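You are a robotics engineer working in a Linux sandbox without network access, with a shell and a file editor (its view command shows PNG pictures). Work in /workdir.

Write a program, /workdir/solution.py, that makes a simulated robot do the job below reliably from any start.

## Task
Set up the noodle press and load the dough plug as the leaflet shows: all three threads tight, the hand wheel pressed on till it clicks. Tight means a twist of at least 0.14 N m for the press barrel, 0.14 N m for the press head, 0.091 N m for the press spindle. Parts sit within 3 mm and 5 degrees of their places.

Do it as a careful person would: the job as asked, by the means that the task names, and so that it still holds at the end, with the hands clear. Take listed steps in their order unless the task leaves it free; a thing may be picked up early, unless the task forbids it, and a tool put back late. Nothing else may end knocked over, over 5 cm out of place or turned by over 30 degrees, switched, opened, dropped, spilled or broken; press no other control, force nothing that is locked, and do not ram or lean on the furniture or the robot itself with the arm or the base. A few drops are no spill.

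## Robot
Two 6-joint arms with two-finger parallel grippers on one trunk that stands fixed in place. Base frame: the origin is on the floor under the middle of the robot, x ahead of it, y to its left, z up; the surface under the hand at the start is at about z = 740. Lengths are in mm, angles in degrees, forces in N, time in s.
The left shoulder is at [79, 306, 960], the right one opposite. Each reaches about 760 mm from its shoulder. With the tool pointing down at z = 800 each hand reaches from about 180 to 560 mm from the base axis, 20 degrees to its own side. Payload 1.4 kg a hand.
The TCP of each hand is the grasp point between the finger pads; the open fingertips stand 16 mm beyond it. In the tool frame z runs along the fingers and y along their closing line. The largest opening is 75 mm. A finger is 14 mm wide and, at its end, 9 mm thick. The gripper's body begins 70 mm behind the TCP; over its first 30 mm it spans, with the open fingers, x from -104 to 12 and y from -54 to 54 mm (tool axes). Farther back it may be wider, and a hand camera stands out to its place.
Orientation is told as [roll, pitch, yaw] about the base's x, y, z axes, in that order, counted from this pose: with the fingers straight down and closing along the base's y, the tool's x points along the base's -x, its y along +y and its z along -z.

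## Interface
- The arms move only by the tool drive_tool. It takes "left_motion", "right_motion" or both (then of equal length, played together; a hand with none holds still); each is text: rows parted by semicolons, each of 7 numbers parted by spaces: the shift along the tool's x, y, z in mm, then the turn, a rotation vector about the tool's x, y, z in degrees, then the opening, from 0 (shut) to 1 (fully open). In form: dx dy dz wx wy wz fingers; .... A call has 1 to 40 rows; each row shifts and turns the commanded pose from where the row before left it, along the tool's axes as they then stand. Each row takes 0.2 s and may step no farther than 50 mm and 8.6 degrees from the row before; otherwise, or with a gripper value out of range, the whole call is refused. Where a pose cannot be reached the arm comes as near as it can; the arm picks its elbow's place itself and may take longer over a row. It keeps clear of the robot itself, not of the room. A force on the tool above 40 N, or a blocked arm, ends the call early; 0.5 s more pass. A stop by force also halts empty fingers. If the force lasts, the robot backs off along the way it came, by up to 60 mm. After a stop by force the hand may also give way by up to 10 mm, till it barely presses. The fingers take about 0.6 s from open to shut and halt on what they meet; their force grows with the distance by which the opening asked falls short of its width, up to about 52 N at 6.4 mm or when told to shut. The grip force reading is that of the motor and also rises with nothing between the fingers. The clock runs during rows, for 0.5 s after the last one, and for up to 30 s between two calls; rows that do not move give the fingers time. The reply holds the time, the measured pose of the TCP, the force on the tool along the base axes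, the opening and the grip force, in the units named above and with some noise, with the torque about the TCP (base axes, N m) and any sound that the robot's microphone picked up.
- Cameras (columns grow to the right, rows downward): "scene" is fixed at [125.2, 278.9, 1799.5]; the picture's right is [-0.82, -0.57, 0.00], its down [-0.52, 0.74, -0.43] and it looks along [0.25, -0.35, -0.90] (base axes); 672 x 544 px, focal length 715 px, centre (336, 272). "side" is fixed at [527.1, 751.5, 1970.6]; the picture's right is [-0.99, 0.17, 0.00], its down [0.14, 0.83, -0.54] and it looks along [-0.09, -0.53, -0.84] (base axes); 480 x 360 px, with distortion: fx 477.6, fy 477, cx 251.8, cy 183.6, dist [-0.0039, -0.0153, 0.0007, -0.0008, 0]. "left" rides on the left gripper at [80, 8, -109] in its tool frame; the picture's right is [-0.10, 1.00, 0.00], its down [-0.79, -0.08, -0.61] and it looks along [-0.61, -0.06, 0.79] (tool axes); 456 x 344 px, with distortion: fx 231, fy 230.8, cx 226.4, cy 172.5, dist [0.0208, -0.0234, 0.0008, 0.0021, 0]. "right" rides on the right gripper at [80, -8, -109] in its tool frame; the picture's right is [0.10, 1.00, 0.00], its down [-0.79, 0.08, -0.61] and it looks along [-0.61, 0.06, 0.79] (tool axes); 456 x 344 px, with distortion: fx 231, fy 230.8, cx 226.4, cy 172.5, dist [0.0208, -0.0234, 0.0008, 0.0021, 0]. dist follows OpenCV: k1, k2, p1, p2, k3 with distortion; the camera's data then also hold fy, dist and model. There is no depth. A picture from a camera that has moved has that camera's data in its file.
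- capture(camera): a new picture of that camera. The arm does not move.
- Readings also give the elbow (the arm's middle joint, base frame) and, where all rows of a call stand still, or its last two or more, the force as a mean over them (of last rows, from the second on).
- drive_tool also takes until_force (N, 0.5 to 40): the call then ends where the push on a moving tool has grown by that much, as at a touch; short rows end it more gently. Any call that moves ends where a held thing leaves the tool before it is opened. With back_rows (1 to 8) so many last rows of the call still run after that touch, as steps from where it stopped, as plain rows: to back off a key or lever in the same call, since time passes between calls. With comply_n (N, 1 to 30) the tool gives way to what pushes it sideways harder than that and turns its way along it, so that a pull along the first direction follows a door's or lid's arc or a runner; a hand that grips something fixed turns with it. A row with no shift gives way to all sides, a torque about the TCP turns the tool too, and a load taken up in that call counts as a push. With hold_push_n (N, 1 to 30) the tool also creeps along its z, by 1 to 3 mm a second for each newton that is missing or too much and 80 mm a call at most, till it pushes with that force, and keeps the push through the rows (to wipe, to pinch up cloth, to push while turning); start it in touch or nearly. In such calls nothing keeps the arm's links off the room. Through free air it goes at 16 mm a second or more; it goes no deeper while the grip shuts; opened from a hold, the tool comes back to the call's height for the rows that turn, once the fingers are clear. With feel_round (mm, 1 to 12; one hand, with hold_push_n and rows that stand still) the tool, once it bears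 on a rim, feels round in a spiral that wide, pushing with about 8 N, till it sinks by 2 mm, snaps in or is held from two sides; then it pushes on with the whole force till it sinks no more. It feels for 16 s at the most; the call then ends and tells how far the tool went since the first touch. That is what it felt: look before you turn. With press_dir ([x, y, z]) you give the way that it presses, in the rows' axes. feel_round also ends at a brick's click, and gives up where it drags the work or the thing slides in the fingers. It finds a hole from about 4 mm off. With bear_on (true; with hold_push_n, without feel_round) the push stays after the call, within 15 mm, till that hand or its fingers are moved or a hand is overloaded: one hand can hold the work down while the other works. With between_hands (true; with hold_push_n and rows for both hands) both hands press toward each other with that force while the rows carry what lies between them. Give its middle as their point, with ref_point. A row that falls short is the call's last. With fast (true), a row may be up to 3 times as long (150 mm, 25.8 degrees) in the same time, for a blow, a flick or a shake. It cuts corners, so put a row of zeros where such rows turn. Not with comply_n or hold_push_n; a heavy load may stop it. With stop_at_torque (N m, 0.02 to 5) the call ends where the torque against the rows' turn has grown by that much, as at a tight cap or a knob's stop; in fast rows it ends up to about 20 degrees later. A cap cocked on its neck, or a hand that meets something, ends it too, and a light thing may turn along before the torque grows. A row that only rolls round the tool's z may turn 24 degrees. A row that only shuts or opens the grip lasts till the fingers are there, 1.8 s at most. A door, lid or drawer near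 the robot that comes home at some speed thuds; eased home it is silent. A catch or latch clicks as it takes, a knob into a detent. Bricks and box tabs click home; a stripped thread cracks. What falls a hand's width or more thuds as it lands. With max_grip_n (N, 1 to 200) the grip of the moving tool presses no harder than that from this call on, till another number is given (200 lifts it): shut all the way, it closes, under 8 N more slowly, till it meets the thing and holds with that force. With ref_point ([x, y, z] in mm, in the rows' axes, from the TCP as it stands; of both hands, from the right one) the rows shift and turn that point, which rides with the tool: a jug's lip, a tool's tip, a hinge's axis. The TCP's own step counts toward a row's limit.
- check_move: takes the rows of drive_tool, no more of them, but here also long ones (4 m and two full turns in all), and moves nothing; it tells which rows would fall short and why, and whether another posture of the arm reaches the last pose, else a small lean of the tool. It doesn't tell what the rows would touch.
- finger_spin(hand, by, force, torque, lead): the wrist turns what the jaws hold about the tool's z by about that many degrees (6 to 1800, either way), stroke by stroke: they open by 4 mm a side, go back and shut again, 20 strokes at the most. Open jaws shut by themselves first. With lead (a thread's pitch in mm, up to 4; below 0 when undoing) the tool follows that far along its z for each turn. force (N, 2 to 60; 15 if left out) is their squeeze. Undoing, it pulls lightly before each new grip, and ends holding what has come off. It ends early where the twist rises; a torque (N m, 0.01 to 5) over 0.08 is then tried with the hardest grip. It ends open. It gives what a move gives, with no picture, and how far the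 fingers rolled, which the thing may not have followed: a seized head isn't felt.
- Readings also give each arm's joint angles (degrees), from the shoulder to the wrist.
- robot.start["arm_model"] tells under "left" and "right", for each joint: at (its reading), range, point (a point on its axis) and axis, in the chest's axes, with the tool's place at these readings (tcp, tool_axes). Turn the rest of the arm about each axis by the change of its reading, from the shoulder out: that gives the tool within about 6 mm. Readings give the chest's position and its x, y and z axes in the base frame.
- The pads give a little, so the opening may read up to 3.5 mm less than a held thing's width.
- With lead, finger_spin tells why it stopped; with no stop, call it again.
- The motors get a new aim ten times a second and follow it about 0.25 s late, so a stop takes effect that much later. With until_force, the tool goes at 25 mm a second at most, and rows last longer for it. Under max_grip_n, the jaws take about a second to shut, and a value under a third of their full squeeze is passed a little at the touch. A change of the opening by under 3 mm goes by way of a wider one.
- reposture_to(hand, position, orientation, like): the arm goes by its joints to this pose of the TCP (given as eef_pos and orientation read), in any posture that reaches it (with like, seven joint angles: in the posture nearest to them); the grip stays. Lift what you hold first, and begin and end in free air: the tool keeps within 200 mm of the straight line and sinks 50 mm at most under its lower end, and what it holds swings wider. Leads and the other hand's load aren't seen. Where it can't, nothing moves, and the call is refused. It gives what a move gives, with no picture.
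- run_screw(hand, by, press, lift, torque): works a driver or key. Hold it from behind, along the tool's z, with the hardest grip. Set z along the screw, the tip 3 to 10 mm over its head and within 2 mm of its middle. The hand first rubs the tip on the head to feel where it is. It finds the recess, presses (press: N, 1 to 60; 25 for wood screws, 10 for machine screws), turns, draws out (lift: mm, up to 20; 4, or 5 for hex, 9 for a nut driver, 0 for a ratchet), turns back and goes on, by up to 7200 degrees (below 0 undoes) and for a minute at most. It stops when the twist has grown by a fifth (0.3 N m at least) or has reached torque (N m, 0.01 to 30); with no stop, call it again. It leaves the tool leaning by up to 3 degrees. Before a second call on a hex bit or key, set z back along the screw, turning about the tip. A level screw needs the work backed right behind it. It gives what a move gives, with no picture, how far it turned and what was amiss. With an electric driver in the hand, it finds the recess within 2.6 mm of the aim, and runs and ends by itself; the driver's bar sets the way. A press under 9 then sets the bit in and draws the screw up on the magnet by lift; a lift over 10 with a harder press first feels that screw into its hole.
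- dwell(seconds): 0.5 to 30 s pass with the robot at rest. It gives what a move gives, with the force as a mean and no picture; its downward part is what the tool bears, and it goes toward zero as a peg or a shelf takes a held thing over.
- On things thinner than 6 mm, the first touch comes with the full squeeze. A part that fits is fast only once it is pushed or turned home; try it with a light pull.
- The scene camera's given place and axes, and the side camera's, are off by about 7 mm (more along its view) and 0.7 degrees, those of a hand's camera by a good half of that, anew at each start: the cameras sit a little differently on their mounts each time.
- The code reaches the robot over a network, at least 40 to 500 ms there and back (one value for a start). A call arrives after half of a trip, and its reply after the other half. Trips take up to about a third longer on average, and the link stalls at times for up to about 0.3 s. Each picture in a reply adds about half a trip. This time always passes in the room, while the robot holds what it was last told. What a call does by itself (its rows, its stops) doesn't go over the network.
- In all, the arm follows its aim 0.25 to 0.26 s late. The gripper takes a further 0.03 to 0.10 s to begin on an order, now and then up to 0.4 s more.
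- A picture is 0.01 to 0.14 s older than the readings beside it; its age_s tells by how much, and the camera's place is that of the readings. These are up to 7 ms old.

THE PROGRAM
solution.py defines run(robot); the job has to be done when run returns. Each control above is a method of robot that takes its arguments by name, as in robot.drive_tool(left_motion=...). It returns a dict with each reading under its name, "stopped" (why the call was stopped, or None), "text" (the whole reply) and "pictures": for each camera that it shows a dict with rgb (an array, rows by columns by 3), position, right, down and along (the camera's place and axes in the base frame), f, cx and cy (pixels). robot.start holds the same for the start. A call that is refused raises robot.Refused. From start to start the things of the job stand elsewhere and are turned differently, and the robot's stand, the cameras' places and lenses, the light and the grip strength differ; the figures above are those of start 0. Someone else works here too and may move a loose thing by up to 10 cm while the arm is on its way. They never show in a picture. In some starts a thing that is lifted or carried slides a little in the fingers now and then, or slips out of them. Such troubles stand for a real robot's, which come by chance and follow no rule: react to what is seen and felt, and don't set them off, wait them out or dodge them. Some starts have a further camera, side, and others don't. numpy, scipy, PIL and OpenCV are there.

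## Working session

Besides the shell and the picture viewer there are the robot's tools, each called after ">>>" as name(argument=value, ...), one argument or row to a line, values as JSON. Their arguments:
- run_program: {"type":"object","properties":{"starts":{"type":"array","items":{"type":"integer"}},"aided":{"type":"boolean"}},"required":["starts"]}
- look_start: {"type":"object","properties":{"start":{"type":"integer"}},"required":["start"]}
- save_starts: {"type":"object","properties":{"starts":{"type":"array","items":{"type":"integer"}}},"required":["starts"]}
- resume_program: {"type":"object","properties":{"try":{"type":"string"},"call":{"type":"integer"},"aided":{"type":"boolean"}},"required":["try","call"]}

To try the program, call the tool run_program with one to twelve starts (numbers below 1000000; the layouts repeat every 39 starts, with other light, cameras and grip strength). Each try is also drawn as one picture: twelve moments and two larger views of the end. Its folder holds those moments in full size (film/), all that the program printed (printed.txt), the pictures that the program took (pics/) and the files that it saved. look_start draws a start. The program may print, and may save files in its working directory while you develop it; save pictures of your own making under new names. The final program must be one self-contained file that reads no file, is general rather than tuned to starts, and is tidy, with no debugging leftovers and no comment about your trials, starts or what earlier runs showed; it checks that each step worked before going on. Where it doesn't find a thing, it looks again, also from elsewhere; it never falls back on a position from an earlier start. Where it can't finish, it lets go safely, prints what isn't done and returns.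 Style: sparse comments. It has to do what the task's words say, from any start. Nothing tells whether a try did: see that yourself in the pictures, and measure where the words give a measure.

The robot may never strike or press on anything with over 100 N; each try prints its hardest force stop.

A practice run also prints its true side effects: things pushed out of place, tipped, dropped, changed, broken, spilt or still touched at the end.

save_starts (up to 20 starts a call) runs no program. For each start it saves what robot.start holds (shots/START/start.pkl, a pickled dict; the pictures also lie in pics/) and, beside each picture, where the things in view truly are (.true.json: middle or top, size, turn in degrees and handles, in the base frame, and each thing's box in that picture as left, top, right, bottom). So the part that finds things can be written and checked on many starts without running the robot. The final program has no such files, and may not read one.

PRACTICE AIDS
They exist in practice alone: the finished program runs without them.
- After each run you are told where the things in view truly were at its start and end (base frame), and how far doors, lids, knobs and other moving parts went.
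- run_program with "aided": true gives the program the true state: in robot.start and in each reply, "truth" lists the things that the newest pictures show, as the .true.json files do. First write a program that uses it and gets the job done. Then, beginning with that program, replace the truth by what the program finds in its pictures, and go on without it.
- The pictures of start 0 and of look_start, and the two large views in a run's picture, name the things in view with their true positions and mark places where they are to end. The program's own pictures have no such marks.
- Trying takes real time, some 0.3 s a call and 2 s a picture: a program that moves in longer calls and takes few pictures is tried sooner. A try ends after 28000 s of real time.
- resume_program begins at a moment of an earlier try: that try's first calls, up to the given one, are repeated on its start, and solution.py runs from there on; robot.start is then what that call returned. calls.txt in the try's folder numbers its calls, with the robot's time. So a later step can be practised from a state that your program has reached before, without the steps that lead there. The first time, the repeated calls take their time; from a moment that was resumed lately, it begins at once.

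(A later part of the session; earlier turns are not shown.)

```bash
cd /workdir && cat src/d_arm.py src/e_scene.py
```

```text
# Arms

JOINT_LOW = np.array([-146, -86, 32, -86, 4, -116])
JOINT_HIGH = np.array([171, 116, 158, 86, 176, 116])
BIAS_LIMIT = np.array([2.0, 2.5, 2.5, 5, 5, 5])
DITHER = np.array([0.35, 0.7, -0.9, 0.8, 0.7, 0.8])
ERROR_SPREAD = np.array([1, 1, 1, 2, 2, 4, 0.6, 0.6, 0.6, 6, 6, 4, 0.7, 0.7, 0.4, 0.6, 0.6, 0.6, 0.12, 0.12, 0.12])
SAGGING = np.array([[0, 1, 0, 0, 0, 0], [0, 1, 1, 0, 0, 0], [0, 0, 0, 1, 0, 0]])  # the joints that bear each link
STIFFNESS = np.array([80, 80, 80, 10, 10, 10])  # N m per radian
FULL_OPENING = 75.0


def forward(side, q):
    return (shift(60, 300 * side, 960) @ rz(-side * q[0]) @ shift(20) @ ry(q[1]) @ shift(z=264) @ ry(q[2])
            @ shift(-60, 0, 245) @ ry(q[3]) @ shift(z=74.25) @ rx(side * (90 - q[4])) @ rz(-side * q[5])
            @ shift(44, 0, 166.05))


def inverse(side, tools):
    """The joint angles for one tool pose or many; NaN where a pose is out of reach."""
    x, y, z = np.moveaxis(tools[..., :3, :] @ [-44, 0, -166.05, 1] - [60, 300 * side, 960], -1, 0)
    swing = np.arctan2(y, x)
    ahead, across = ((tools[..., 0, axis] + 1j * tools[..., 1, axis]) * np.exp(-1j * swing) for axis in (2, 0))
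    pitch, bend = np.arctan2(ahead.real, tools[..., 2, 2]) % (2 * np.pi), -np.arcsin(np.clip(ahead.imag, -1, 1))
    pitched = (tools[..., 2, 0] + 1j * across.real) * np.exp(-1j * pitch)
    roll = np.arctan2(np.cos(bend) * across.imag + np.sin(bend) * pitched.real, pitched.imag)
    wrist = z + 1j * (np.hypot(x, y) - 20) - 74.25 * np.exp(1j * pitch)
    upper, fore = 264, math.hypot(245, 60)
    cosine = (abs(wrist) ** 2 - upper ** 2 - fore ** 2) / (2 * upper * fore)
    elbow = np.arccos(np.where(abs(cosine) > 1, np.nan, cosine))
    q1, q2 = np.angle(wrist) - np.angle(upper + fore * np.exp(1j * elbow)), elbow + math.atan2(60, 245)
    return np.degrees(np.stack([-side * swing, q1, q2, pitch - q1 - q2, np.pi / 2 - side * bend, -side * roll], -1))


def is_within_limits(q, reserve=0):
    return ((q > JOINT_LOW + reserve) & (q < JOINT_HIGH - reserve)).all(-1)


@functools.cache
def hand_spheres(opening):
    """The gripper and its camera as spheres (x, y, z, radius) in the tool frame."""
    corners = np.array([[8, -66], [8, 16], [-7, 16], [-98, -55], [-40, -40]], float)
    outline = np.vstack([np.linspace(a, b, count, endpoint=False)
                         for a, b, count in zip(corners, np.roll(corners, -1, 0), (8, 2, 16, 2, 2))])
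    spheres = [(x, side * (opening / 2 + y), z, 0) for x, z in outline for y in (0, 13 - z / 4.2) for side in (1, -1)]
    spheres += [(x, y, -84, 14) for x in np.linspace(-88, -2, 6) for y in np.linspace(-40, 40, 5)]
    spheres += [(-44, 0, -130, 38), (-44, 0, -175, 45), (80, 0, -109, 22), (45, 0, -112, 14)]
    return np.array(spheres, float)


def forearm_spheres(side, q):
    """The wrist's motor and the forearm as spheres in the tool frame."""
    wrist = shift(-44, 0, -166.05) @ rz(side * q[5]) @ rx(side * (q[4] - 90))
    forearm = wrist @ shift(z=-74.25) @ ry(-q[3])
    centres = [apply(wrist, [[-62, 0, 0], [-50, 0, -50]]), apply(forearm, [[0, 0, -z] for z in (0, 60, 120, 180)])]
    return np.c_[np.vstack(centres), np.full(6, 42)]


class Link:
    """The robot and its latest readings."""

    def __init__(self, robot):
        self.robot, self.latest, self.heard = robot, robot.start, ""

    def call(self, name, **arguments):
        try:
            reply = getattr(self.robot, name)(**arguments)
        except self.robot.Refused as refusal:
            raise Trouble(f"the robot refused a move: {refusal}") from refusal
        if "left_eef_pos" in reply:
            self.latest = reply
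        self.heard += reply.get("heard") or ""
        return reply


class Arm:
    """One arm with a model of how far its tool truly lies from where the motors read it."""

    def __init__(self, link, name):
        self.link, self.name, self.side = link, name, 1 if name == "left" else -1
        self.base, self.frame = shift(60, 300 * self.side), np.eye(4)
        self.command, self.bias, self.opening = self.reading(), np.zeros(6), self.width()
        picture = link.latest["pictures"].get(name) or link.call("capture", camera=name)["pictures"][name]
        self.given_mount = self.finger_mount = inv(self.reading()) @ camera_pose(picture)
        self.table_colour, self.load, self.hold, self.first_hold = np.ones(3), None, None, None
        self.set_errors(np.zeros(len(ERROR_SPREAD)))
        self.aim = self.joints()

    def read(self, key):
        return np.array(self.link.latest[f"{self.name}_{key}"], float)

    def width(self):
        return float(self.read("grip_width"))

    def reading(self):
        roll, pitch, yaw = self.read("orientation")
        return shift(*self.read("eef_pos")) @ rz(yaw) @ ry(pitch) @ rx(roll) @ ry(180)

    def joints(self):
        return inverse(self.side, self.reading())

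    def set_errors(self, errors):
        """Joint offsets, sag, the offset of the arm's base and that of the camera."""
        self.errors = errors
        middle = shift(350, 50 * self.side, 800)
        self.stand = self.frame @ middle @ twist(errors[9:15]) @ inv(middle)
        self.mount = self.finger_mount @ twist(errors[15:])

    def offsets(self, q):
        loads = np.sin(np.radians(np.cumsum(q[..., 1:4], -1) - [0, 14, 0])) - [0.6, 1, 0]
        return self.errors[:6] + (self.errors[6:9] + [0.3, 0.3, 0.4]) * loads @ SAGGING

    def tool(self, q=None):
        """The true pose of the tool at these joint readings, or now."""
        q = self.joints() if q is None else q
        return self.stand @ forward(self.side, q + self.offsets(q))

    def solve_all(self, tools):
        """The joint readings at which the tool truly has these poses."""
        true = inverse(self.side, inv(self.stand) @ tools)
        return true - self.offsets(true - self.offsets(true))

    def solve(self, tool, reserve=0):
        q = self.solve_all(tool)
        return q if is_within_limits(q, reserve) else None

    def bearing(self, place):
        return angle_of(*(place - self.base)[:2, 3])

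    def look(self):
        view = View(self, self.link.call("capture", camera=self.name)["pictures"][self.name])
        if self.load:
            self.load.place = self.tool(view.joints) @ self.hold
        return view

    def fit_mount(self, views):
        """Finds how the camera sits on the hand from the fingers' outline."""
        at, prior, widest = inv(self.given_mount), certainty(3.5, 2.5, 4.5, 0.35, 0.35, 0.35), 7
        for view in views:
            fit = view.fit(view.fingers, at, prior, widest=widest)
            at, prior, widest = fit.pose, prior + fit.information, 1.3
        self.finger_mount = inv(at)
        self.set_errors(self.errors)
        for view in views:
            view.mask_fingers()

    def calibrate(self, sightings, place):
        """Fits the errors to sightings (view, fit) of the foot. Gives its place and the misfits."""
        def misfits(x):
            self.set_errors(x[:-3])
            there = place @ shift(*x[-3:-1]) @ rz(x[-1])
            gaps = [inv(view.pose @ fit.pose) @ there for view, fit in sightings]
            return np.array([untwist(gap @ rz(-120 * round(heading(gap) / 120))) for gap in gaps])

        noise = np.diag([0.3, 0.3, 0.3, 0.02, 0.02, 0.02])
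        weights = np.array([fit.information @ np.linalg.inv(np.eye(6) + noise @ fit.information)
                            for _, fit in sightings])
        x, prior = np.r_[self.errors, 0, 0, 0], certainty(*ERROR_SPREAD, 50, 50, 50)
        for tolerance in (1000, 200, 50, 12, 12, 12):
            errors = misfits(x)
            slopes = np.stack([(misfits(x + 0.01 * step) - errors) * 100 for step in np.eye(len(x))], 2)
            scores = np.einsum("ni,nij,nj->n", errors, weights, errors)
            weighted = np.einsum("nik,nij,n->nkj", slopes, weights, 1 / (1 + scores / tolerance))
            x = x - np.linalg.solve(prior + (weighted @ slopes).sum(0),
                                    prior @ x + np.einsum("nkj,nj->k", weighted, errors))
        self.set_errors(x[:-3])
        return place @ shift(*x[-3:-1]) @ rz(x[-1]), scores

    def play(self, rows, opening=None, **options):
        """Sends the arm through rows of joint readings. Gives the reason if it was stopped."""
        self.opening = min(self.opening if opening is None else opening, FULL_OPENING)
        for first in range(0, len(rows), 40):
            steps = []
            for q in rows[first:first + 40]:
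                steps.append(np.round(untwist(inv(self.command) @ forward(self.side, q + self.bias)), 3))
                self.command, self.aim = self.command @ twist(steps[-1]), q
            text = ";".join(" ".join(f"{v:.3f}" for v in (*step, self.opening / FULL_OPENING)) for step in steps)
            reply = self.link.call("drive_tool", **{f"{self.name}_motion": text}, **options)
            if reply["stopped"]:
                self.command, self.aim, self.bias = self.reading(), self.joints(), np.zeros(6)
                return reply["stopped"]
        return None

    def paced(self, path, pace):
        """Rows along a path of joint readings, about pace mm apart, easing in and out."""
        tools = [forward(self.side, q) for q in path]
        steps = np.array([untwist(inv(a) @ b) for a, b in zip(tools, tools[1:])])
        way = np.r_[0, np.cumsum(np.maximum(norm(steps[:, :3]) / pace, norm(steps[:, 3:]) / 7.5) + 1e-9)]
        rows = np.arange(int(way[-1]) + 3)
        marks = np.cumsum(np.minimum(1, np.minimum(rows + 0.8, rows[::-1] + 0.3) / 2))
        return list(np.stack([np.interp(marks / marks[-1] * way[-1], way, joint) for joint in np.array(path).T], 1))

    def reach(self, tool):
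        q = self.solve(tool, -2)
        if q is None:
            raise Trouble("a move is out of reach")
        return q

    def follow(self, rows, opening=None):
        stopped = self.play(rows, opening)
        if stopped:
            raise Trouble(f"the {self.name} arm {stopped}")

    def glide(self, goal, pace=15, rest=1):
        """Moves the tool along a straight line."""
        start = self.tool(self.aim)
        rows = self.paced([self.reach(blend(start, goal, share)) for share in np.linspace(0, 1, 9)], pace)
        self.follow(rows + rows[-1:] * rest)

    def rise(self, height, pace=15):
        self.glide(shift(z=height) @ self.tool(self.aim), pace, 2)

    def back_off(self, distance):
        self.glide(self.tool(self.aim) @ shift(z=-distance), 12, 2)

    def push(self, force):
        """How much farther the soft joints have to be sent for the tool to press down with this force."""
        height = self.tool(self.aim)[2, 3]
        levers = np.array([height - self.tool(self.aim + 0.01 * step)[2, 3] for step in np.eye(6)]) * 100
        return force * levers * np.degrees(1) ** 2 / 1000 / STIFFNESS

    def feel_round(self, tool, radius, force):
        """Circles with the tool while it sinks to a pose and presses down."""
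        drop, push, rows = (tool - self.tool(self.aim))[2, 3], self.push(force), []
        for i, share in enumerate(np.linspace(0, 1, int(9 + 3 * radius))[1:]):
            x, y = np.interp(share, [0, 0.25, 0.7, 0.9], [0.3, radius, radius, 0]) * np.array(cos_sin(65 * i))
            rows.append(self.reach(shift(x, y, -drop * max(1 - 1.3 * share, 0)) @ tool) + push)
        self.follow(rows)
        self.aim = self.aim - push

    def lower(self, depth):
        """Goes straight down till something is touched."""
        rows = [self.solve(shift(z=-drop) @ self.tool(self.aim)) for drop in np.arange(0, depth, 4)]
        self.play(list(itertools.takewhile(lambda q: q is not None, rows)), until_force=8)

    def settle(self, tolerance):
        """Shakes the joints free of their friction."""
        self.follow([self.aim + share * DITHER for share in (1, -1, 0.8, -0.65, 0.5, -0.35, 0.2, -0.1, 0, 0)])
        self.trim(tolerance)

    def trim(self, tolerance):
        """Corrects the command, within bounds, till the tool rests where it was sent."""
        for gain in (0.8, 0.6, 0.6, 0.5):
            if norm((self.tool() - self.tool(self.aim))[:3, 3] * [1, 1, 0.4]) < tolerance:
                break
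            change = np.clip(self.bias + gain * (self.aim - self.joints()), -BIAS_LIMIT, BIAS_LIMIT) - self.bias
            self.bias = self.bias + change
            self.follow([self.aim - share * change for share in (0.75, 0.5, 0.25, 0, 0)])

    def open(self, opening):
        self.load = None
        self.play([self.aim], opening)

    def shut(self, force):
        self.play([self.aim], 0, max_grip_n=force)
        self.play([self.aim] * 2)


# The scene

TRAVEL_MARGINS = (22, 15, 9, 5)
LEAFLET_HALF_WIDTH, LEAFLET_HEIGHT, LEAFLET_LEAN = 210.0, 265.0, 36.0
ROBOT_POSTS = np.array([[60, 300, 62, 800, 1000], [60, -300, 62, 800, 1000], [0, 0, 80, 800, 1600]], float)
PARKED_POSTS = np.array([[280, 415, 105, 980, 1400], [140, 345, 60, 1000, 1400]], float)


class Thing:
    def __init__(self, kind, place, carrier=None):
        self.kind, self.shape, self.place, self.carrier = kind, SHAPES[kind], place, carrier
        self.origin, self.failed_grasps, self.setbacks, self.screwed_in = place, [], 0, 0.0

    @property
    def fallen(self):
        return lean(self.place) > 12

    def root(self):
        return self.carrier.root() if self.carrier else self

    def squared(self):
        """Its place without the slight lean, or the turn about its own axis, that a picture may suggest."""
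        if not self.fallen:
            return upright(self.place)
        if self.shape.period:
            return self.place
        return shift(*self.place[:3, 3]) @ rz(angle_of(*self.place[:2, 2])) @ ry(lean(self.place))

    def posts(self):
        """Upright cylinders (x, y, radius, bottom, top) that contain it."""
        x, y, r, low, high = self.shape.posts.T
        if not self.fallen:
            bottoms = apply(self.place, np.c_[x, y, low])
            return np.c_[bottoms[:, :2], r, bottoms[:, 2], bottoms[:, 2] + high - low]
        return np.vstack([np.c_[centres[:, :2], r, centres[:, 2] - r, centres[:, 2] + r]
                          for z in np.linspace(low, high, 5) for centres in [apply(self.place, np.c_[x, y, z])]])


class Scene:
    """What is known to stand on the table. Till that is charted, all of its first 110 mm count as taken."""

    def __init__(self):
        self.things, self.leaflet, self.charted = [], shift(480, 0, TABLE), False
        self.low_walls, self.high_walls = np.array([-np.inf, -545.0]), np.array([700.0, 545.0])

    def make_room(self, place):
        """There may be a wall a hand's width beyond any part."""
        self.low_walls = np.minimum(self.low_walls, place[:2, 3] - 92)
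        self.high_walls = np.maximum(self.high_walls, place[:2, 3] + 92)

    def add(self, kind, place, carrier=None):
        self.things.append(Thing(kind, place, carrier))
        if kind != "saucer":
            self.make_room(place)
        return self.things[-1]

    def all(self, kind):
        return [thing for thing in self.things if thing.kind == kind]

    def move(self, thing, place):
        """Notes a thing's new place, and that of what it carries."""
        for rider in self.things:
            if rider.carrier is thing:
                self.move(rider, upright(place) @ inv(upright(thing.place)) @ rider.place)
        thing.place = place
        self.make_room(place)

    def posts(self, skip=None):
        return np.vstack([np.zeros((0, 5))] + [thing.posts() for thing in self.things if thing is not skip])

    def is_taken(self, place, radius, own=None):
        posts = self.posts(own)
        return (norm(posts[:, :2] - place[:2, 3]) < posts[:, 2] + radius).any()

    def ledges(self, near, radius):
        """Closely spaced points around a place on which a fallen thing may lie."""
        steps = np.arange(-radius, radius, 3.0)
        points = np.stack(np.meshgrid(steps, steps), -1).reshape(-1, 2)
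        points = points[norm(points) < radius] + near[:2, 3]
        heights = np.full(len(points), TABLE)
        for x, y, r, low, high in self.posts():
            if low < TABLE + 40:
                heights = np.maximum(heights, np.round(high) * (norm(points - [x, y]) < r - 2))
        points = np.c_[points, heights]
        u, v, _ = apply(inv(self.leaflet), points).T
        return points[(heights < TABLE + 29) & ((u < 0) | (abs(v) > LEAFLET_HALF_WIDTH))]

    def gauge(self, arm, opening, skip=None, loaded=False, floor=TABLE - 5):
        """A function of the joints that tells how far the arm stays from everything."""
        rigid = hand_spheres(opening)
        if loaded:
            rigid = np.vstack([rigid, np.pad(apply(arm.hold, arm.load.shape.hull), ((0, 0), (0, 1)))])
        px, py, radii, low, high = np.vstack([ROBOT_POSTS, PARKED_POSTS * [1, -arm.side, 1, 1, 1], self.posts(skip)]).T
        floor, half_width = (floor, LEAFLET_HALF_WIDTH) if self.charted else (TABLE + 95, np.inf)
        to_leaflet, (c, s) = inv(self.leaflet), cos_sin(LEAFLET_LEAN)

        def gap(q):
            spheres = np.vstack([rigid, forearm_spheres(arm.side, q)])
            centres = apply(arm.tool(q), spheres[:, :3])
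            x, y, z = np.hsplit(centres, 3)
            radial, axial = np.hypot(x - px, y - py) - radii, np.maximum(low - z, z - high)
            to_posts = np.where((radial > 0) & (axial > 0), np.hypot(radial, axial), np.maximum(radial, axial))
            to_posts[len(rigid):, :len(ROBOT_POSTS)] = np.inf
            u, v, w = apply(to_leaflet, centres).T
            to_board = np.max([w * s - u * c, abs(v) - half_width, w - LEAFLET_HEIGHT], 0)
            to_platform = np.max([centres[:, 0] - 162, centres[:, 2] - 857, abs(centres[:, 1]) - 450], 0)
            to_walls = np.minimum(centres[:, :2] - self.low_walls, self.high_walls - centres[:, :2]).min(1)
            nearest = np.min([to_posts.min(1), to_board, to_platform, to_walls, centres[:, 2] - floor], 0)
            return (nearest - spheres[:, 3]).min()

        return gap

    def travel(self, arm, goal, opening=None):
        """Takes the arm round all obstacles. A load goes straight up first, and more slowly."""
        gap = self.gauge(arm, max(arm.opening, opening or 0), arm.load, bool(arm.load), TABLE + 15)
        if arm.load:
            here, least = arm.tool(arm.aim), min(gap(arm.aim) - 1.5, 10)
            needed, height = ((arm.tool(goal) - here) @ arm.hold)[2, 3], 0
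            while height < needed - 10:
                q = arm.solve(shift(z=height + 10) @ here, 2)
                if q is None or gap(q) < least:
                    break
                height += 10
            if height:
                arm.rise(height, 11)
        stops = route(arm, arm.aim, goal, gap)
        arm.bias = np.zeros(6)
        arm.follow([row for a, b in zip(stops, stops[1:])
                    for row in arm.paced(np.linspace(a, b, 9), 25 if arm.load else 40)] + [goal] * 3, opening)

    def park(self, arm):
        goal = arm.reach(arm.base @ rz(28 * arm.side) @ shift(215, 0, 1000) @ hand(0))
        if norm(goal - arm.aim) > 12:
            self.travel(arm, goal)


def route(arm, start, goal, gap):
    """Joint readings from start to goal, between which the arm can move straight in its joints."""
    ends = [(arm.tool(q)[:3, 3], gap(q) - 1.5) for q in (start, goal)]
    detours = [q + [0, -back, fold, back - fold + pitch, 0, 0] for q in (start, (start + goal) / 2, goal)
               for back in (0, 7, 15, 25, 40, 55) for fold in (-40, -22, -10, 0, 12, 28) for pitch in (0, -25)]
    detours += [arm.solve_all(shift(z=up) @ arm.tool(q) @ shift(z=-back)) for q in (start, goal)
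                for up, back in itertools.product((0, 30, 70, 120, 180), (0, 40))]
    random = np.random.default_rng(0)
    for margin in TRAVEL_MARGINS:
        def is_clear(q):
            here = arm.tool(q)[:3, 3]
            return gap(q) > min(margin, *(room + margin * norm(here - end) / 150 for end, room in ends))

        nodes = [start, goal] + [q for q in detours if is_within_limits(q) and is_clear(q)]
        path = shortest_path(np.array(nodes), is_clear)
        if path is not None:
            return path
        detours += [q + random.normal(0, 20, 6) for q in (start, goal) for _ in range(40)]
    raise Trouble("there is no free way")


def shortest_path(nodes, is_clear):
    """From the first node to the second. An edge is checked only once a path would use it."""
    lengths = norm((nodes[:, None] - nodes) * [7, 7, 6, 4, 3, 2])
    costs, checked = lengths + 60, set()
    for _ in range(1500):
        before = dijkstra(costs, indices=1, return_predecessors=True)[1]
        if before[0] < 0:
            break
        path = [0]
        while path[-1] != 1:
            path.append(before[path[-1]])
        for a, b in (edge for edge in zip(path, path[1:]) if edge not in checked):
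            shares = sorted(np.linspace(0, 1, int(lengths[a, b] / 14) + 3)[1:-1], key=lambda share: abs(share - 0.5))
            if not all(is_clear(nodes[a] + share * (nodes[b] - nodes[a])) for share in shares):
                costs[a, b] = costs[b, a] = 0
                break
            checked.add((a, b))
        else:
            return nodes[path]
    return None
```

```bash
cd /workdir && cat src/f_finding.py src/g_plan.py
```

```text
# Finding things

# The heights of each thing's clearest outlines, and its colour inside the first of them: brightness,
# red and yellow as log ratios to the table's. The surest come first.
LOOKS = {
    "foot": ((13, 32), (-0.35, 0.62, 0.02)), "rack": ((26,), (-0.13, 0.25, 0.3)), "head": ((24,), (-0.4, 0.26, 0.95)),
    "piston": ((11,), (-0.45, -0.47, -0.35)), "die": ((17,), (-0.35, 0.25, 0.9)), "cradle": ((8,), (0.25, 0, 0)),
    "dish": ((26,), (0.38, 0, 0)), "saucer": ((13,), (0.23, -0.12, -0.08)), "barrel": ((77,), (-0.15, 0, 0)),
    "wheel": ((24,), (-0.65, 0, 0)), "plug": ((38,), (0.35, 0.04, 0.04)), "spindle": ((43,), (0.1, 0, 0)),
}
# The tilts, besides upright, at which a part can come to rest when it has fallen.
RESTS = {"leg": (90, 74, 106), "die": (90,), "barrel": (94, 180), "plug": (90,), "piston": (90, 124),
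         "head": (90, 151, 180), "spindle": (90, 74), "wheel": (38,)}
TABLE_AREA = (130, -760), (880, 560)
SWEEP = ((-15, 245, 960, (12,)), (0, 290, 960, (20, -18, -52)), (20, 440, 930, (-50, -28, -5, 18)))
STANDING = certainty(4, 4, 1, 0.5, 0.5, 5)
LYING = certainty(4, 4, 1.5, 2, 2, 6)
GOOD_FIT, FAIR_FIT = 0.72, 0.6
LEG_FLOOR, SAUCER_FLOOR = 6.0, 5.0


def tones(colours):
    return colours.mean(2), colours[..., 0] - colours[..., 1], colours[..., 1] - colours[..., 2]


def propose(chart, kind, count):
    """The likeliest upright places of a thing in the chart, with their scores."""
    (heights, colour), shape = LOOKS[kind], SHAPES[kind]
    _, colours, weight = chart.layer(heights[0])
    strange = np.minimum(sum(((tone - usual) / spread) ** 2
                             for tone, usual, spread in zip(tones(colours), colour, (0.45, 0.14, 0.22))), 4)
    yaws, scores = np.arange(0, shape.period or 1, 250 / shape.radius), []
    for yaw in yaws:
        points, tangents = apply(rz(yaw), shape.points), apply(rz(yaw), shape.tangents)
        levels, across = [abs(points[:, 2] - height) <= 2 for height in heights], tangents[:, 0] - 1j * tangents[:, 1]
        rim = points[levels[0], :2]
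        scores.append(np.mean([chart.gather(chart.layer(height)[0], points[level, :2], -across[level] ** 2 / level.sum())
                               for height, level in zip(heights, levels)], 0)
                      - 0.2 * chart.gather(strange, rim - 4 * unit(rim), 1 / len(rim)))
    scores = np.where(weight > 0.005, scores, -1)
    return [(shift(*chart.grid[cell], TABLE) @ rz(yaws[scores.argmax(0)[cell]]), scores.max(0)[cell])
            for cell in chart.peaks(scores.max(0), count, 20)]


def find_leaflet(chart, beyond_x):
    """The middle of the leaflet's lower edge: a bright line of the board's length."""
    bright = np.clip(chart.layer(0)[1].mean(2), 0.05, 0.25)
    along, past = np.arange(-208, 209, 2), np.r_[-250:-214:2, 216:252:2]
    strips = [(x, ys, weight) for depth in (2, 5, 8)
              for x, ys, weight in ((depth, along, 1), (-depth, along, -1), (depth, past, -2))]
    x, y, weights = np.array([(x, y, weight) for x, ys, weight in strips for y in ys]).T
    scores = {yaw: chart.gather(bright, apply(rz(yaw), np.c_[x, y, 0 * x])[:, :2], weights)
              * (chart.grid[..., 0] > beyond_x) for yaw in range(-12, 13)}
    yaw = max(scores, key=lambda yaw: scores[yaw].max())
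    return shift(*chart.grid[chart.peaks(scores[yaw], 1, 0)[0]], TABLE) @ rz(yaw) @ shift(-8)


def at_rest(shape, place):
    """How surely a shape that rests on something is at this place."""
    if lean(place) < 12:
        return STANDING
    return hinged(LYING, shift(*-apply(place, [0, 0, shape.height / 2])) @ place)


def red_disc(views):
    """Roughly where the foot is, by its colour alone."""
    chart = Chart(views, (100, -500), (750, 400))
    disc = np.vstack([circle(r, r) for r in range(10, 85, 8)])
    share = chart.gather(np.float32(tones(chart.layer(14)[1])[1] > 0.35), disc, 1 / len(disc))
    return shift(*chart.grid[share > share.max() - 0.02].mean(0), TABLE) if share.max() > 0.6 else None


def sight_foot(view):
    place = red_disc([view])
    if place is None:
        return None
    best = max((view.fit(SHAPES["foot"], inv(view.pose) @ place @ rz(yaw), certainty(15, 15, 15, 4, 4, 30), widest=7)
                for yaw in range(0, 120, 15)), key=Fit.merit)
    return best if best.merit() > GOOD_FIT else None


class Eyes:
    """Calibrates the arms, charts the table and keeps track of the things on it."""

    def __init__(self, scene, arms):
        self.scene, self.arms, self.views, self.bare_spots = scene, arms, [], []

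    def take(self, arm):
        for other in self.arms:
            if other is not arm:
                self.scene.park(other)

    def look_from(self, arm, q):
        self.take(arm)
        self.scene.travel(arm, q, None if arm.load else FULL_OPENING)
        return arm.look()

    def sweep_stops(self, arm, offset=0):
        stops = [arm.solve(arm.base @ rz((bearing - offset) * arm.side) @ shift(radius, 0, height) @ hand(0, tilt))
                 for tilt, radius, height, bearings in SWEEP for bearing in bearings]
        gap = self.scene.gauge(arm, FULL_OPENING)
        return [q for q in stops if q is not None and gap(q) > 15]

    def sweep(self, arm, offset=0):
        return [self.look_from(arm, q) for q in self.sweep_stops(arm, offset)]

    def viewpoints(self, arm, spot, count):
        """Postures, as near and as unlike as may be, in which the hand camera sees the spot."""
        gap, found = self.scene.gauge(arm, FULL_OPENING, arm.load, bool(arm.load), TABLE + 15), []
        c, s = cos_sin(10 if arm.load else 22)
        for distance in range(230, 640, 35):
            for yaw, tilt in itertools.product(sorted(range(-90, 91, 15), key=abs), (0, 12, -10, 24, 36)):
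                q = arm.solve(shift(*spot[:3, 3]) @ hand(arm.bearing(spot) + yaw, tilt)
                              @ shift(s * distance - 80, 0, 109 - c * distance), 3)
                if q is not None and gap(q) > 20:
                    found.append(q)
            if len(found) > 4 * count:
                break
        chosen = found[:1]
        while len(chosen) < min(count, len(found)):
            chosen.append(max(found, key=lambda q: norm((q - chosen) * [2, 2, 2, 1, 1, 1]).min()))
        return chosen

    def views_of(self, arm, spot, count):
        """Pictures of a spot from several sides, each taken only when it is asked for."""
        for q in self.viewpoints(arm, spot, count):
            yield self.look_from(arm, q)

    def calibrate(self, arm, foot):
        """Learns an arm's errors from pictures of the foot, and gives the foot's place."""
        for attempt in range(3):
            views = self.sweep(arm, 8 * attempt)
            if not attempt:
                arm.fit_mount(views)
            spot = red_disc(views) if foot is None or attempt == 1 else foot
            if spot is None:
                continue
            views += [self.look_from(arm, q) for q in sorted(self.viewpoints(arm, spot, 9), key=lambda q: q[5])]
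            sightings = [(view, fit) for view in views for fit in [sight_foot(view)] if fit]
            if len(sightings) < 6:
                continue
            seen = upright(sightings[-1][0].pose @ sightings[-1][1].pose)
            place, misfits = arm.calibrate(sightings, shift(z=TABLE - seen[2, 3]) @ seen)
            if (misfits < 60).sum() >= max(6, 0.65 * len(misfits)):
                self.views += views
                return place
            arm.set_errors(0 * arm.errors)
        raise Trouble(f"the {arm.name} hand camera could not be calibrated on the foot")

    def prepare(self):
        foot = None
        for arm in self.arms:
            place = self.calibrate(arm, foot)
            if foot is not None and apart(place, foot) < 35:
                place = place @ rz(120 * round(heading(inv(place) @ foot) / 120))
                arm.frame = foot @ inv(place)
                arm.set_errors(arm.errors)
            else:
                foot = place
            own = [view for view in self.views if view.arm is arm]
            _, colours, weight = Chart(own, (320, 150 * arm.side - 300), (520, 150 * arm.side + 300)).layer(0)
            arm.table_colour = np.exp(np.median(colours[weight > 0.01], 0) / 2)
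        self.scene.add("foot", foot)
        self.chart_table()

    def confirm(self, kind, place):
        """Fits a thing in the three pictures that show its place best. Gives the place and how well it fitted."""
        shape = SHAPES[kind]
        views = sorted(self.views, key=lambda view: -len(view.outline(shape, inv(view.pose) @ place)[0])
                       / norm((view.pose - place)[:3, 3]) ** 2)[:3]
        fits = [view.fit(shape, inv(view.pose) @ place, certainty(3, 3, 1.5, 0.7, 0.7, 4)) for view in views]
        found = [view.pose @ fit.pose for view, fit in zip(views, fits)]
        middle = np.median([seen[:2, 3] for seen in found], 0)
        merits = sorted(fit.merit() * (norm(seen[:2, 3] - middle) < 6) for fit, seen in zip(fits, found))
        return shift(*middle, place[2, 3]) @ rz(heading(found[0])), merits[1]

    def identify(self, chart, kind):
        """Adds the thing to the scene if the chart shows it. Otherwise gives the places that came nearest."""
        saucers, options = self.scene.all("saucer"), []
        for place, score in propose(chart, kind, 8):
            if kind == "plug" and saucers and apart(place, saucers[0].place) < 25:
                place = shift(z=SAUCER_FLOOR) @ place
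            elif self.scene.is_taken(place, 8):
                continue
            u, v, _ = apply(inv(self.scene.leaflet), place[:3, 3])
            if len(options) < 3 and (u < 0 or abs(v) > LEAFLET_HALF_WIDTH):
                options.append((*self.confirm(kind, place), score))
        good = [option for option in options if option[1] > GOOD_FIT + 0.03 and option[2] > 0.2]
        if good:
            self.scene.add(kind, max(good, key=lambda option: 2 * option[1] + option[2])[0])
        return [] if good else [option[0] for option in options[:2]]

    def chart_table(self):
        for attempt in range(4):
            chart = Chart(self.views, *TABLE_AREA)
            self.scene.leaflet = find_leaflet(chart, self.scene.all("foot")[0].place[0, 3] + 85)
            doubts = {kind: self.identify(chart, kind) for kind in LOOKS if not self.scene.all(kind)}
            missing = [kind for kind in doubts if kind != "saucer" and not self.scene.all(kind)]
            if not missing or attempt == 3:
                break
            for arm in self.arms:
                spots = [spot for kind in missing for spot in doubts[kind] if spot[1, 3] * arm.side > 0]
                self.views += [view for spot in spots for view in self.views_of(arm, spot, 2)]
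                if attempt:
                    self.views += self.sweep(arm, 7 * attempt)
        for rack in self.scene.all("rack"):
            legs = [self.confirm("leg", rack.place @ shift(*hole, LEG_FLOOR)) for hole in RACK_HOLES]
            for place, _ in sorted(legs, key=lambda leg: -leg[1])[:3]:
                self.scene.add("leg", place, rack)
        self.scene.charted = True
        edges, colours, weight = chart.layer(0)
        plain = np.all([abs(tone) < limit for tone, limit in zip(tones(colours), (0.3, 0.07, 0.07))], 0)
        room = cv2.distanceTransform(np.uint8(plain & (abs(edges) < 0.4) & (weight > 0.02)), cv2.DIST_L2, 5)
        self.bare_spots = np.dstack([chart.grid, room * chart.CELL])[::12, ::12].reshape(-1, 3)

    def fit(self, view, thing, place, prior=None, start=None, widest=3):
        back = inv(view.pose)
        others = [(other.shape, back @ other.place) for other in self.scene.things
                  if other is not thing and apart(other.place, place) < 200]
        return view.fit(thing.shape, back @ place, at_rest(thing.shape, place) if prior is None else prior, others,
                        None if start is None else back @ start, widest)

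    def track(self, view, thing):
        """Whether the picture shows a thing at its place or, if it is loose, nearby. Notes the place."""
        fit = self.fit(view, thing, thing.place)
        if fit.merit() < GOOD_FIT + 0.06 and not thing.carrier:
            if thing.fallen or thing.kind not in LOOKS:
                places = self.suspects(view, thing, thing.place @ shift(z=thing.shape.height / 2), 50)[:1]
            else:
                chart = Chart([view], thing.place[:2, 3] - 220, thing.place[:2, 3] + 220)
                places = [place for place, score in propose(chart, thing.kind, 4) if score > 0.2
                          and apart(place, thing.place) < 130 and not self.scene.is_taken(place, 0, thing)]
            fits = [self.fit(view, thing, place) for place in places]
            fit = max([fit] + [other for other in fits if other.merit() > GOOD_FIT + 0.03], key=Fit.merit)
        seen = view.pose @ fit.pose
        if fit.merit() < (FAIR_FIT if apart(seen, thing.place) < 3 else GOOD_FIT):
            return False
        if apart(seen, thing.place) > 5 or abs(heading(inv(thing.place) @ seen)) > 8:
            self.scene.move(thing, seen)
        thing.place = seen
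        return True

    def follow(self, view, thing):
        """Tracks a thing that may have been moved together with what carries it."""
        root = thing.root()
        return self.track(view, thing) or root is not thing and self.track(view, root) and self.track(view, thing)

    def look_for(self, arm, thing):
        """Whether a thing is seen about its place from somewhere else."""
        return any(self.follow(view, thing) for view in self.views_of(arm, thing.place, 4))

    def suspects(self, view, thing, near, radius):
        """Poses around a place, upright or fallen, at which the picture may show the thing. The best come first."""
        spots = self.scene.ledges(near, radius)
        places = [place for tilt in (0, *RESTS.get(thing.kind, ())) for place in view.scan(thing.shape, tilt, spots)]
        fits = [self.fit(view, thing, place) for place in places + [thing.place]]
        return [view.pose @ fit.pose for fit in sorted(fits, key=Fit.merit)[::-1] if fit.merit() > FAIR_FIT + 0.05]

    def examine(self, thing, place):
        """The pose near a place on which two further pictures agree, if there is one."""
        middle = place @ shift(z=thing.shape.height / 2)
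        for arm in sorted(self.arms, key=lambda arm: apart(arm.base, place)):
            views = list(self.views_of(arm, middle, 2))
            options = [[self.fit(view, thing, option) for view in views]
                       for option in [place] + [other for view in views
                                                for other in self.suspects(view, thing, middle, 24)[:5]]]
            best = max(options, key=lambda fits: sum(fit.merit() for fit in fits))
            if len(views) == 2:
                merits = [fit.merit() for fit in best]
                return views[0].pose @ best[0].pose if min(merits) > FAIR_FIT and np.mean(merits) > GOOD_FIT else None
        return None

    def search(self, thing):
        """Whether a lost thing is found, near its last place or anywhere on the table. Notes the place."""
        arms, examined = sorted(self.arms, key=lambda arm: apart(arm.base, thing.place)), []
        self.scene.things.remove(thing)
        self.scene.charted = False
        try:
            stops = [(arm, q) for arm in arms for q in self.viewpoints(arm, thing.place, 2)]
            stops += [(arm, q) for offset in (0, 14) for arm in arms for q in self.sweep_stops(arm, offset)]
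            for arm, q in stops:
                view = self.look_from(arm, q)
                for place in self.suspects(view, thing, view.pose @ shift(z=260), 330)[:2]:
                    if sum(apart(place, other) < 20 for other in examined) < 2:
                        examined.append(place)
                        found = self.examine(thing, place)
                        if found is not None:
                            if apart(found, thing.place) > 5:
                                thing.carrier = None
                            self.scene.move(thing, found)
                            return True
            return False
        finally:
            self.scene.things.append(thing)
            self.scene.charted = True

    def watch(self, view, near):
        """Checks on the loose things around a place."""
        for thing in self.scene.things:
            if not thing.carrier and thing is not view.arm.load and 10 < apart(thing.place, near) < 220:
                at = inv(view.pose) @ thing.place
                if len(view.outline(thing.shape, at)[0]) > 0.3 * len(thing.shape.points):
                    before = thing.place
                    if self.track(view, thing) and apart(thing.place, before) < 5:
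                        thing.place = before


# Planning

@dataclass(frozen=True)
class Step:
    """How one part goes on. The first three heights are those of its bottom over the table."""
    kind: str
    guide: str  # the part that it is lined up with
    entry: float  # where it first meets the press
    depth: float  # how far down the hand takes it, before any turning
    seat: float
    floor: float  # the fingertips stay this far over its bottom
    width: float
    force: float
    slack: float = 2.5  # how far short of the depth it may stop
    pitch: float = 0.0
    torque: float = 0.0

    @property
    def clearance(self):
        """How far the open hand has to back off to be well clear of the part."""
        return max(SHAPES[self.kind].height - self.floor + 14, 32)

    def pinch(self, tool):
        """The point of the part that comes to lie midway between the fingers of this tool pose."""
        return np.r_[40.5 * unit(tool[:2, 3]), 20] if self.kind == "dish" else np.array([0, 0, self.floor + 7])


STEPS = (
    Step("dish", "foot", 18, 14, 14, 13, 5, 30),
    Step("leg", "foot", 32, 14, 14, 50, 12, 30),
    Step("cradle", "foot", 103, 89, 89, 9, 49.5, 40),
    Step("die", "cradle", 106, 99.5, 97, 8, 42, 25, slack=3.5),
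    Step("barrel", "cradle", 115, 103, 97, 42, 49, 26, pitch=3, torque=0.3),
    Step("plug", "barrel", 174, 155, 115, 22, 38, 10, slack=8),
    Step("piston", "barrel", 174, 157, 155, 20.5, 18, 20, slack=5),
    Step("head", "barrel", 174, 172, 166, 5, 58, 22, pitch=3, torque=0.3),
    Step("spindle", "head", 200, 199, 187, 27, 26, 34, pitch=4, torque=0.2),
    Step("wheel", "spindle", 242, 231, 231, 11, 53, 25),
)
SEATS = {"foot": 0, **{step.kind: step.seat for step in STEPS}}
TILTS = (0, 10, 20, -10, 28, 35, 42, -20, 48, -30, 54, 60)
FALLEN_TILTS = tuple(range(-138, 139, 6))
PAD = shift(z=9)  # the middle of the fingers' touch, in the tool frame
FINGER_PLAY = 15.0
HOVER, LIFT = 10.0, 38.0


@dataclass
class Berth:
    """Where a part is to be put down: its pose when the hand has pushed it in, and the way in."""
    place: np.ndarray
    entry: float
    period: float = 0.0
    threaded: bool = False


@dataclass
class Plan:
    cost: float
    arm: Arm = None
    grasp: np.ndarray = None


@functools.cache
def turns(step):
    return np.array([rz(yaw) for yaw in range(0, 360, step)])


@functools.cache
def grasps(step, tilts):
    """Tool poses in the part's frame. The dish is too wide for the hand and is pinched by its wall."""
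    if step.kind == "dish":
        return np.array([shift(0, 40.5 * side, 20) @ rx(-22 * side) @ hand(0, tilt) @ inv(PAD)
                         for tilt in tilts for side in (1, -1)])

    def meets_flange(grasp):
        points = apply(grasp, hand_spheres(step.width)[:, :3])
        return any(((norm(points[:, :2]) < r + 1) & (points[:, 2] > low - 1) & (points[:, 2] < high)).any()
                   for _, _, r, low, high in SHAPES[step.kind].posts if r > step.width / 2 + 2.5)

    return np.array([grasp for tilt in tilts for grasp in [shift(z=step.floor + 7 * np.abs(cos_sin(tilt)).sum())
                                                           @ rz(30 * (step.kind == "wheel")) @ hand(0, tilt) @ inv(PAD)]
                     if not meets_flange(grasp)])


def tool_on(thing, grasp):
    """The tool poses for one grasp or many, raised where the fingertips would otherwise meet the table."""
    tools = thing.squared() @ grasp
    tools[..., 2, 3] += np.maximum(TABLE - (tools[..., 2, :] @ [[7, -7], [0, 0], [16, 16], [1, 1]]).min(-1), 0)
    return tools


def strains(arm, step, tools, low, high, reserve):
    """For each tool pose: the postures at two heights over it and backed off from it, and how awkward they are."""
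    q = arm.solve_all(np.stack([shift(z=low) @ tools, shift(z=high) @ tools,
                                tools @ shift(z=-step.clearance - HOVER)], -3))
    costs = ((np.degrees(np.arccos(np.clip(-tools[..., 2, 2], -1, 1))) / 31) ** 2 + (q[..., 0, 5] / 90) ** 2
             + ((q[..., 0, 4] - 90) / 30) ** 2 + (np.maximum(50 - q[..., 1, 2], 0) / 12) ** 2)
    return q, np.where(is_within_limits(q, reserve).all(-1) & (tools[..., 2, 2] < -0.3), costs, np.inf)


def crowding(gap, postures, reserve):
    cost = 0
    for q in postures:
        room = gap(q)
        if room < 1 + reserve / 2:
            return np.inf
        cost = max(cost, 10 / room)
    return cost


def approach(arm, gap, step, berth, hold, reserve):
    """The cost, the best yaw of the part in its berth, and the range of yaws to screw it through."""
    spacing, tolerance = berth.period or 10, 5 * berth.threaded
    postures, bounds = strains(arm, step, berth.place @ turns(spacing) @ inv(hold), 6, berth.entry + HOVER, reserve)
    costs = np.full(len(bounds), np.inf)
    for index in bounds.argsort():
        if bounds[index] < costs.min() + tolerance:
            costs[index] = bounds[index] + crowding(gap, postures[index], reserve)
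    cost, yaw = costs.min(), spacing * int(costs.argmin())
    if not berth.threaded or np.isinf(cost):
        return cost, yaw, None
    usable = np.roll(costs < cost + tolerance, -costs.argmin())
    first, last = yaw + 10 * int(usable.argmin() - 1), yaw - 10 * int(usable[::-1].argmin())
    if first - last < 40:
        return np.inf, None, None
    return cost + 200 / (first - last), min(first, max(yaw, last + 120)), (first, last)


def plan_transfer(scene, arms, step, thing, berth, limit=np.inf):
    """The easiest way to take a thing and put it into a berth with one grasp."""
    best = Plan(limit)
    options = turns(60 if thing.kind == "wheel" else 15)[:, None] @ grasps(step, FALLEN_TILTS if thing.fallen else TILTS)
    tools = tool_on(thing, options)
    handicaps = 0.0 * tools[..., 0, 0]
    if thing.fallen:
        handicaps[abs(tools[..., 2, 1]) > (0.35 if thing.shape.period else 0.1)] = np.inf
    for failed in thing.failed_grasps:
        handicaps += 4 * (norm(norm((tools - failed)[..., :3, :] * [30, 30, 30, 1])) < 18)
    for arm in arms:
        gap, putting = scene.gauge(arm, step.width + FINGER_PLAY, thing), {}
        postures, costs = strains(arm, step, tools, 0, LIFT, 3)
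        for index in zip(*np.unravel_index((costs + handicaps).argsort(None), costs.shape)):
            cost, key = costs[index] + handicaps[index], index if berth.period else index[1]
            if cost >= best.cost:
                break
            if key not in putting:
                putting[key] = approach(arm, gap, step, berth, inv(tools[index]) @ thing.squared(), 4)[0]
            if cost + putting[key] < best.cost:
                cost += putting[key] + crowding(gap, postures[index], 3)
                best = Plan(cost, arm, options[index]) if cost < best.cost else best
    return best


def free_places(scene, arms, thing, spots):
    """Places on the bare table with room for the thing, the handiest first."""
    radius = max(thing.shape.radius, thing.shape.height / 2)
    places = [shift(x, y, TABLE) for x, y, room in spots if room > radius + 8]
    return sorted((place for place in places if not scene.is_taken(place, radius + 35, thing)),
                  key=lambda place: sum((apart(place, arm.base) - 380) ** 2 for arm in arms))


def plan_relay(scene, arms, step, thing, berth, spots):
    """A halt on the table on the thing's way: upright, or else lying so that it can be stood up."""
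    def cost(start, goal, limit):
        place, thing.place = thing.place, start
        result = plan_transfer(scene, arms, step, thing, goal, limit).cost
        thing.place = place
        return result

    def choose(options):
        """The first halt that is easy enough, by a standard that eases with every one that is tried."""
        best, best_cost = None, 45
        for index, (halt, goal) in enumerate(options):
            total = cost(thing.place, halt, best_cost)
            if total < best_cost:
                total += 2 * cost(halt.place, goal, (best_cost - total) / 2)
            if total < best_cost - 0.01:
                best, best_cost = halt, total
            if best and best_cost < 8 + index / 3:
                break
        return best

    places = free_places(scene, arms, thing, spots)[:90:3]
    halt = choose((Berth(place, 0), berth) for place in places)
    if halt or not thing.fallen:
        return halt
    rest = thing.shape.resting(RESTS[thing.kind][0])
    return choose((Berth(place @ turn @ rest, 0), Berth(place, 0)) for place in places for turn in turns(30))
```

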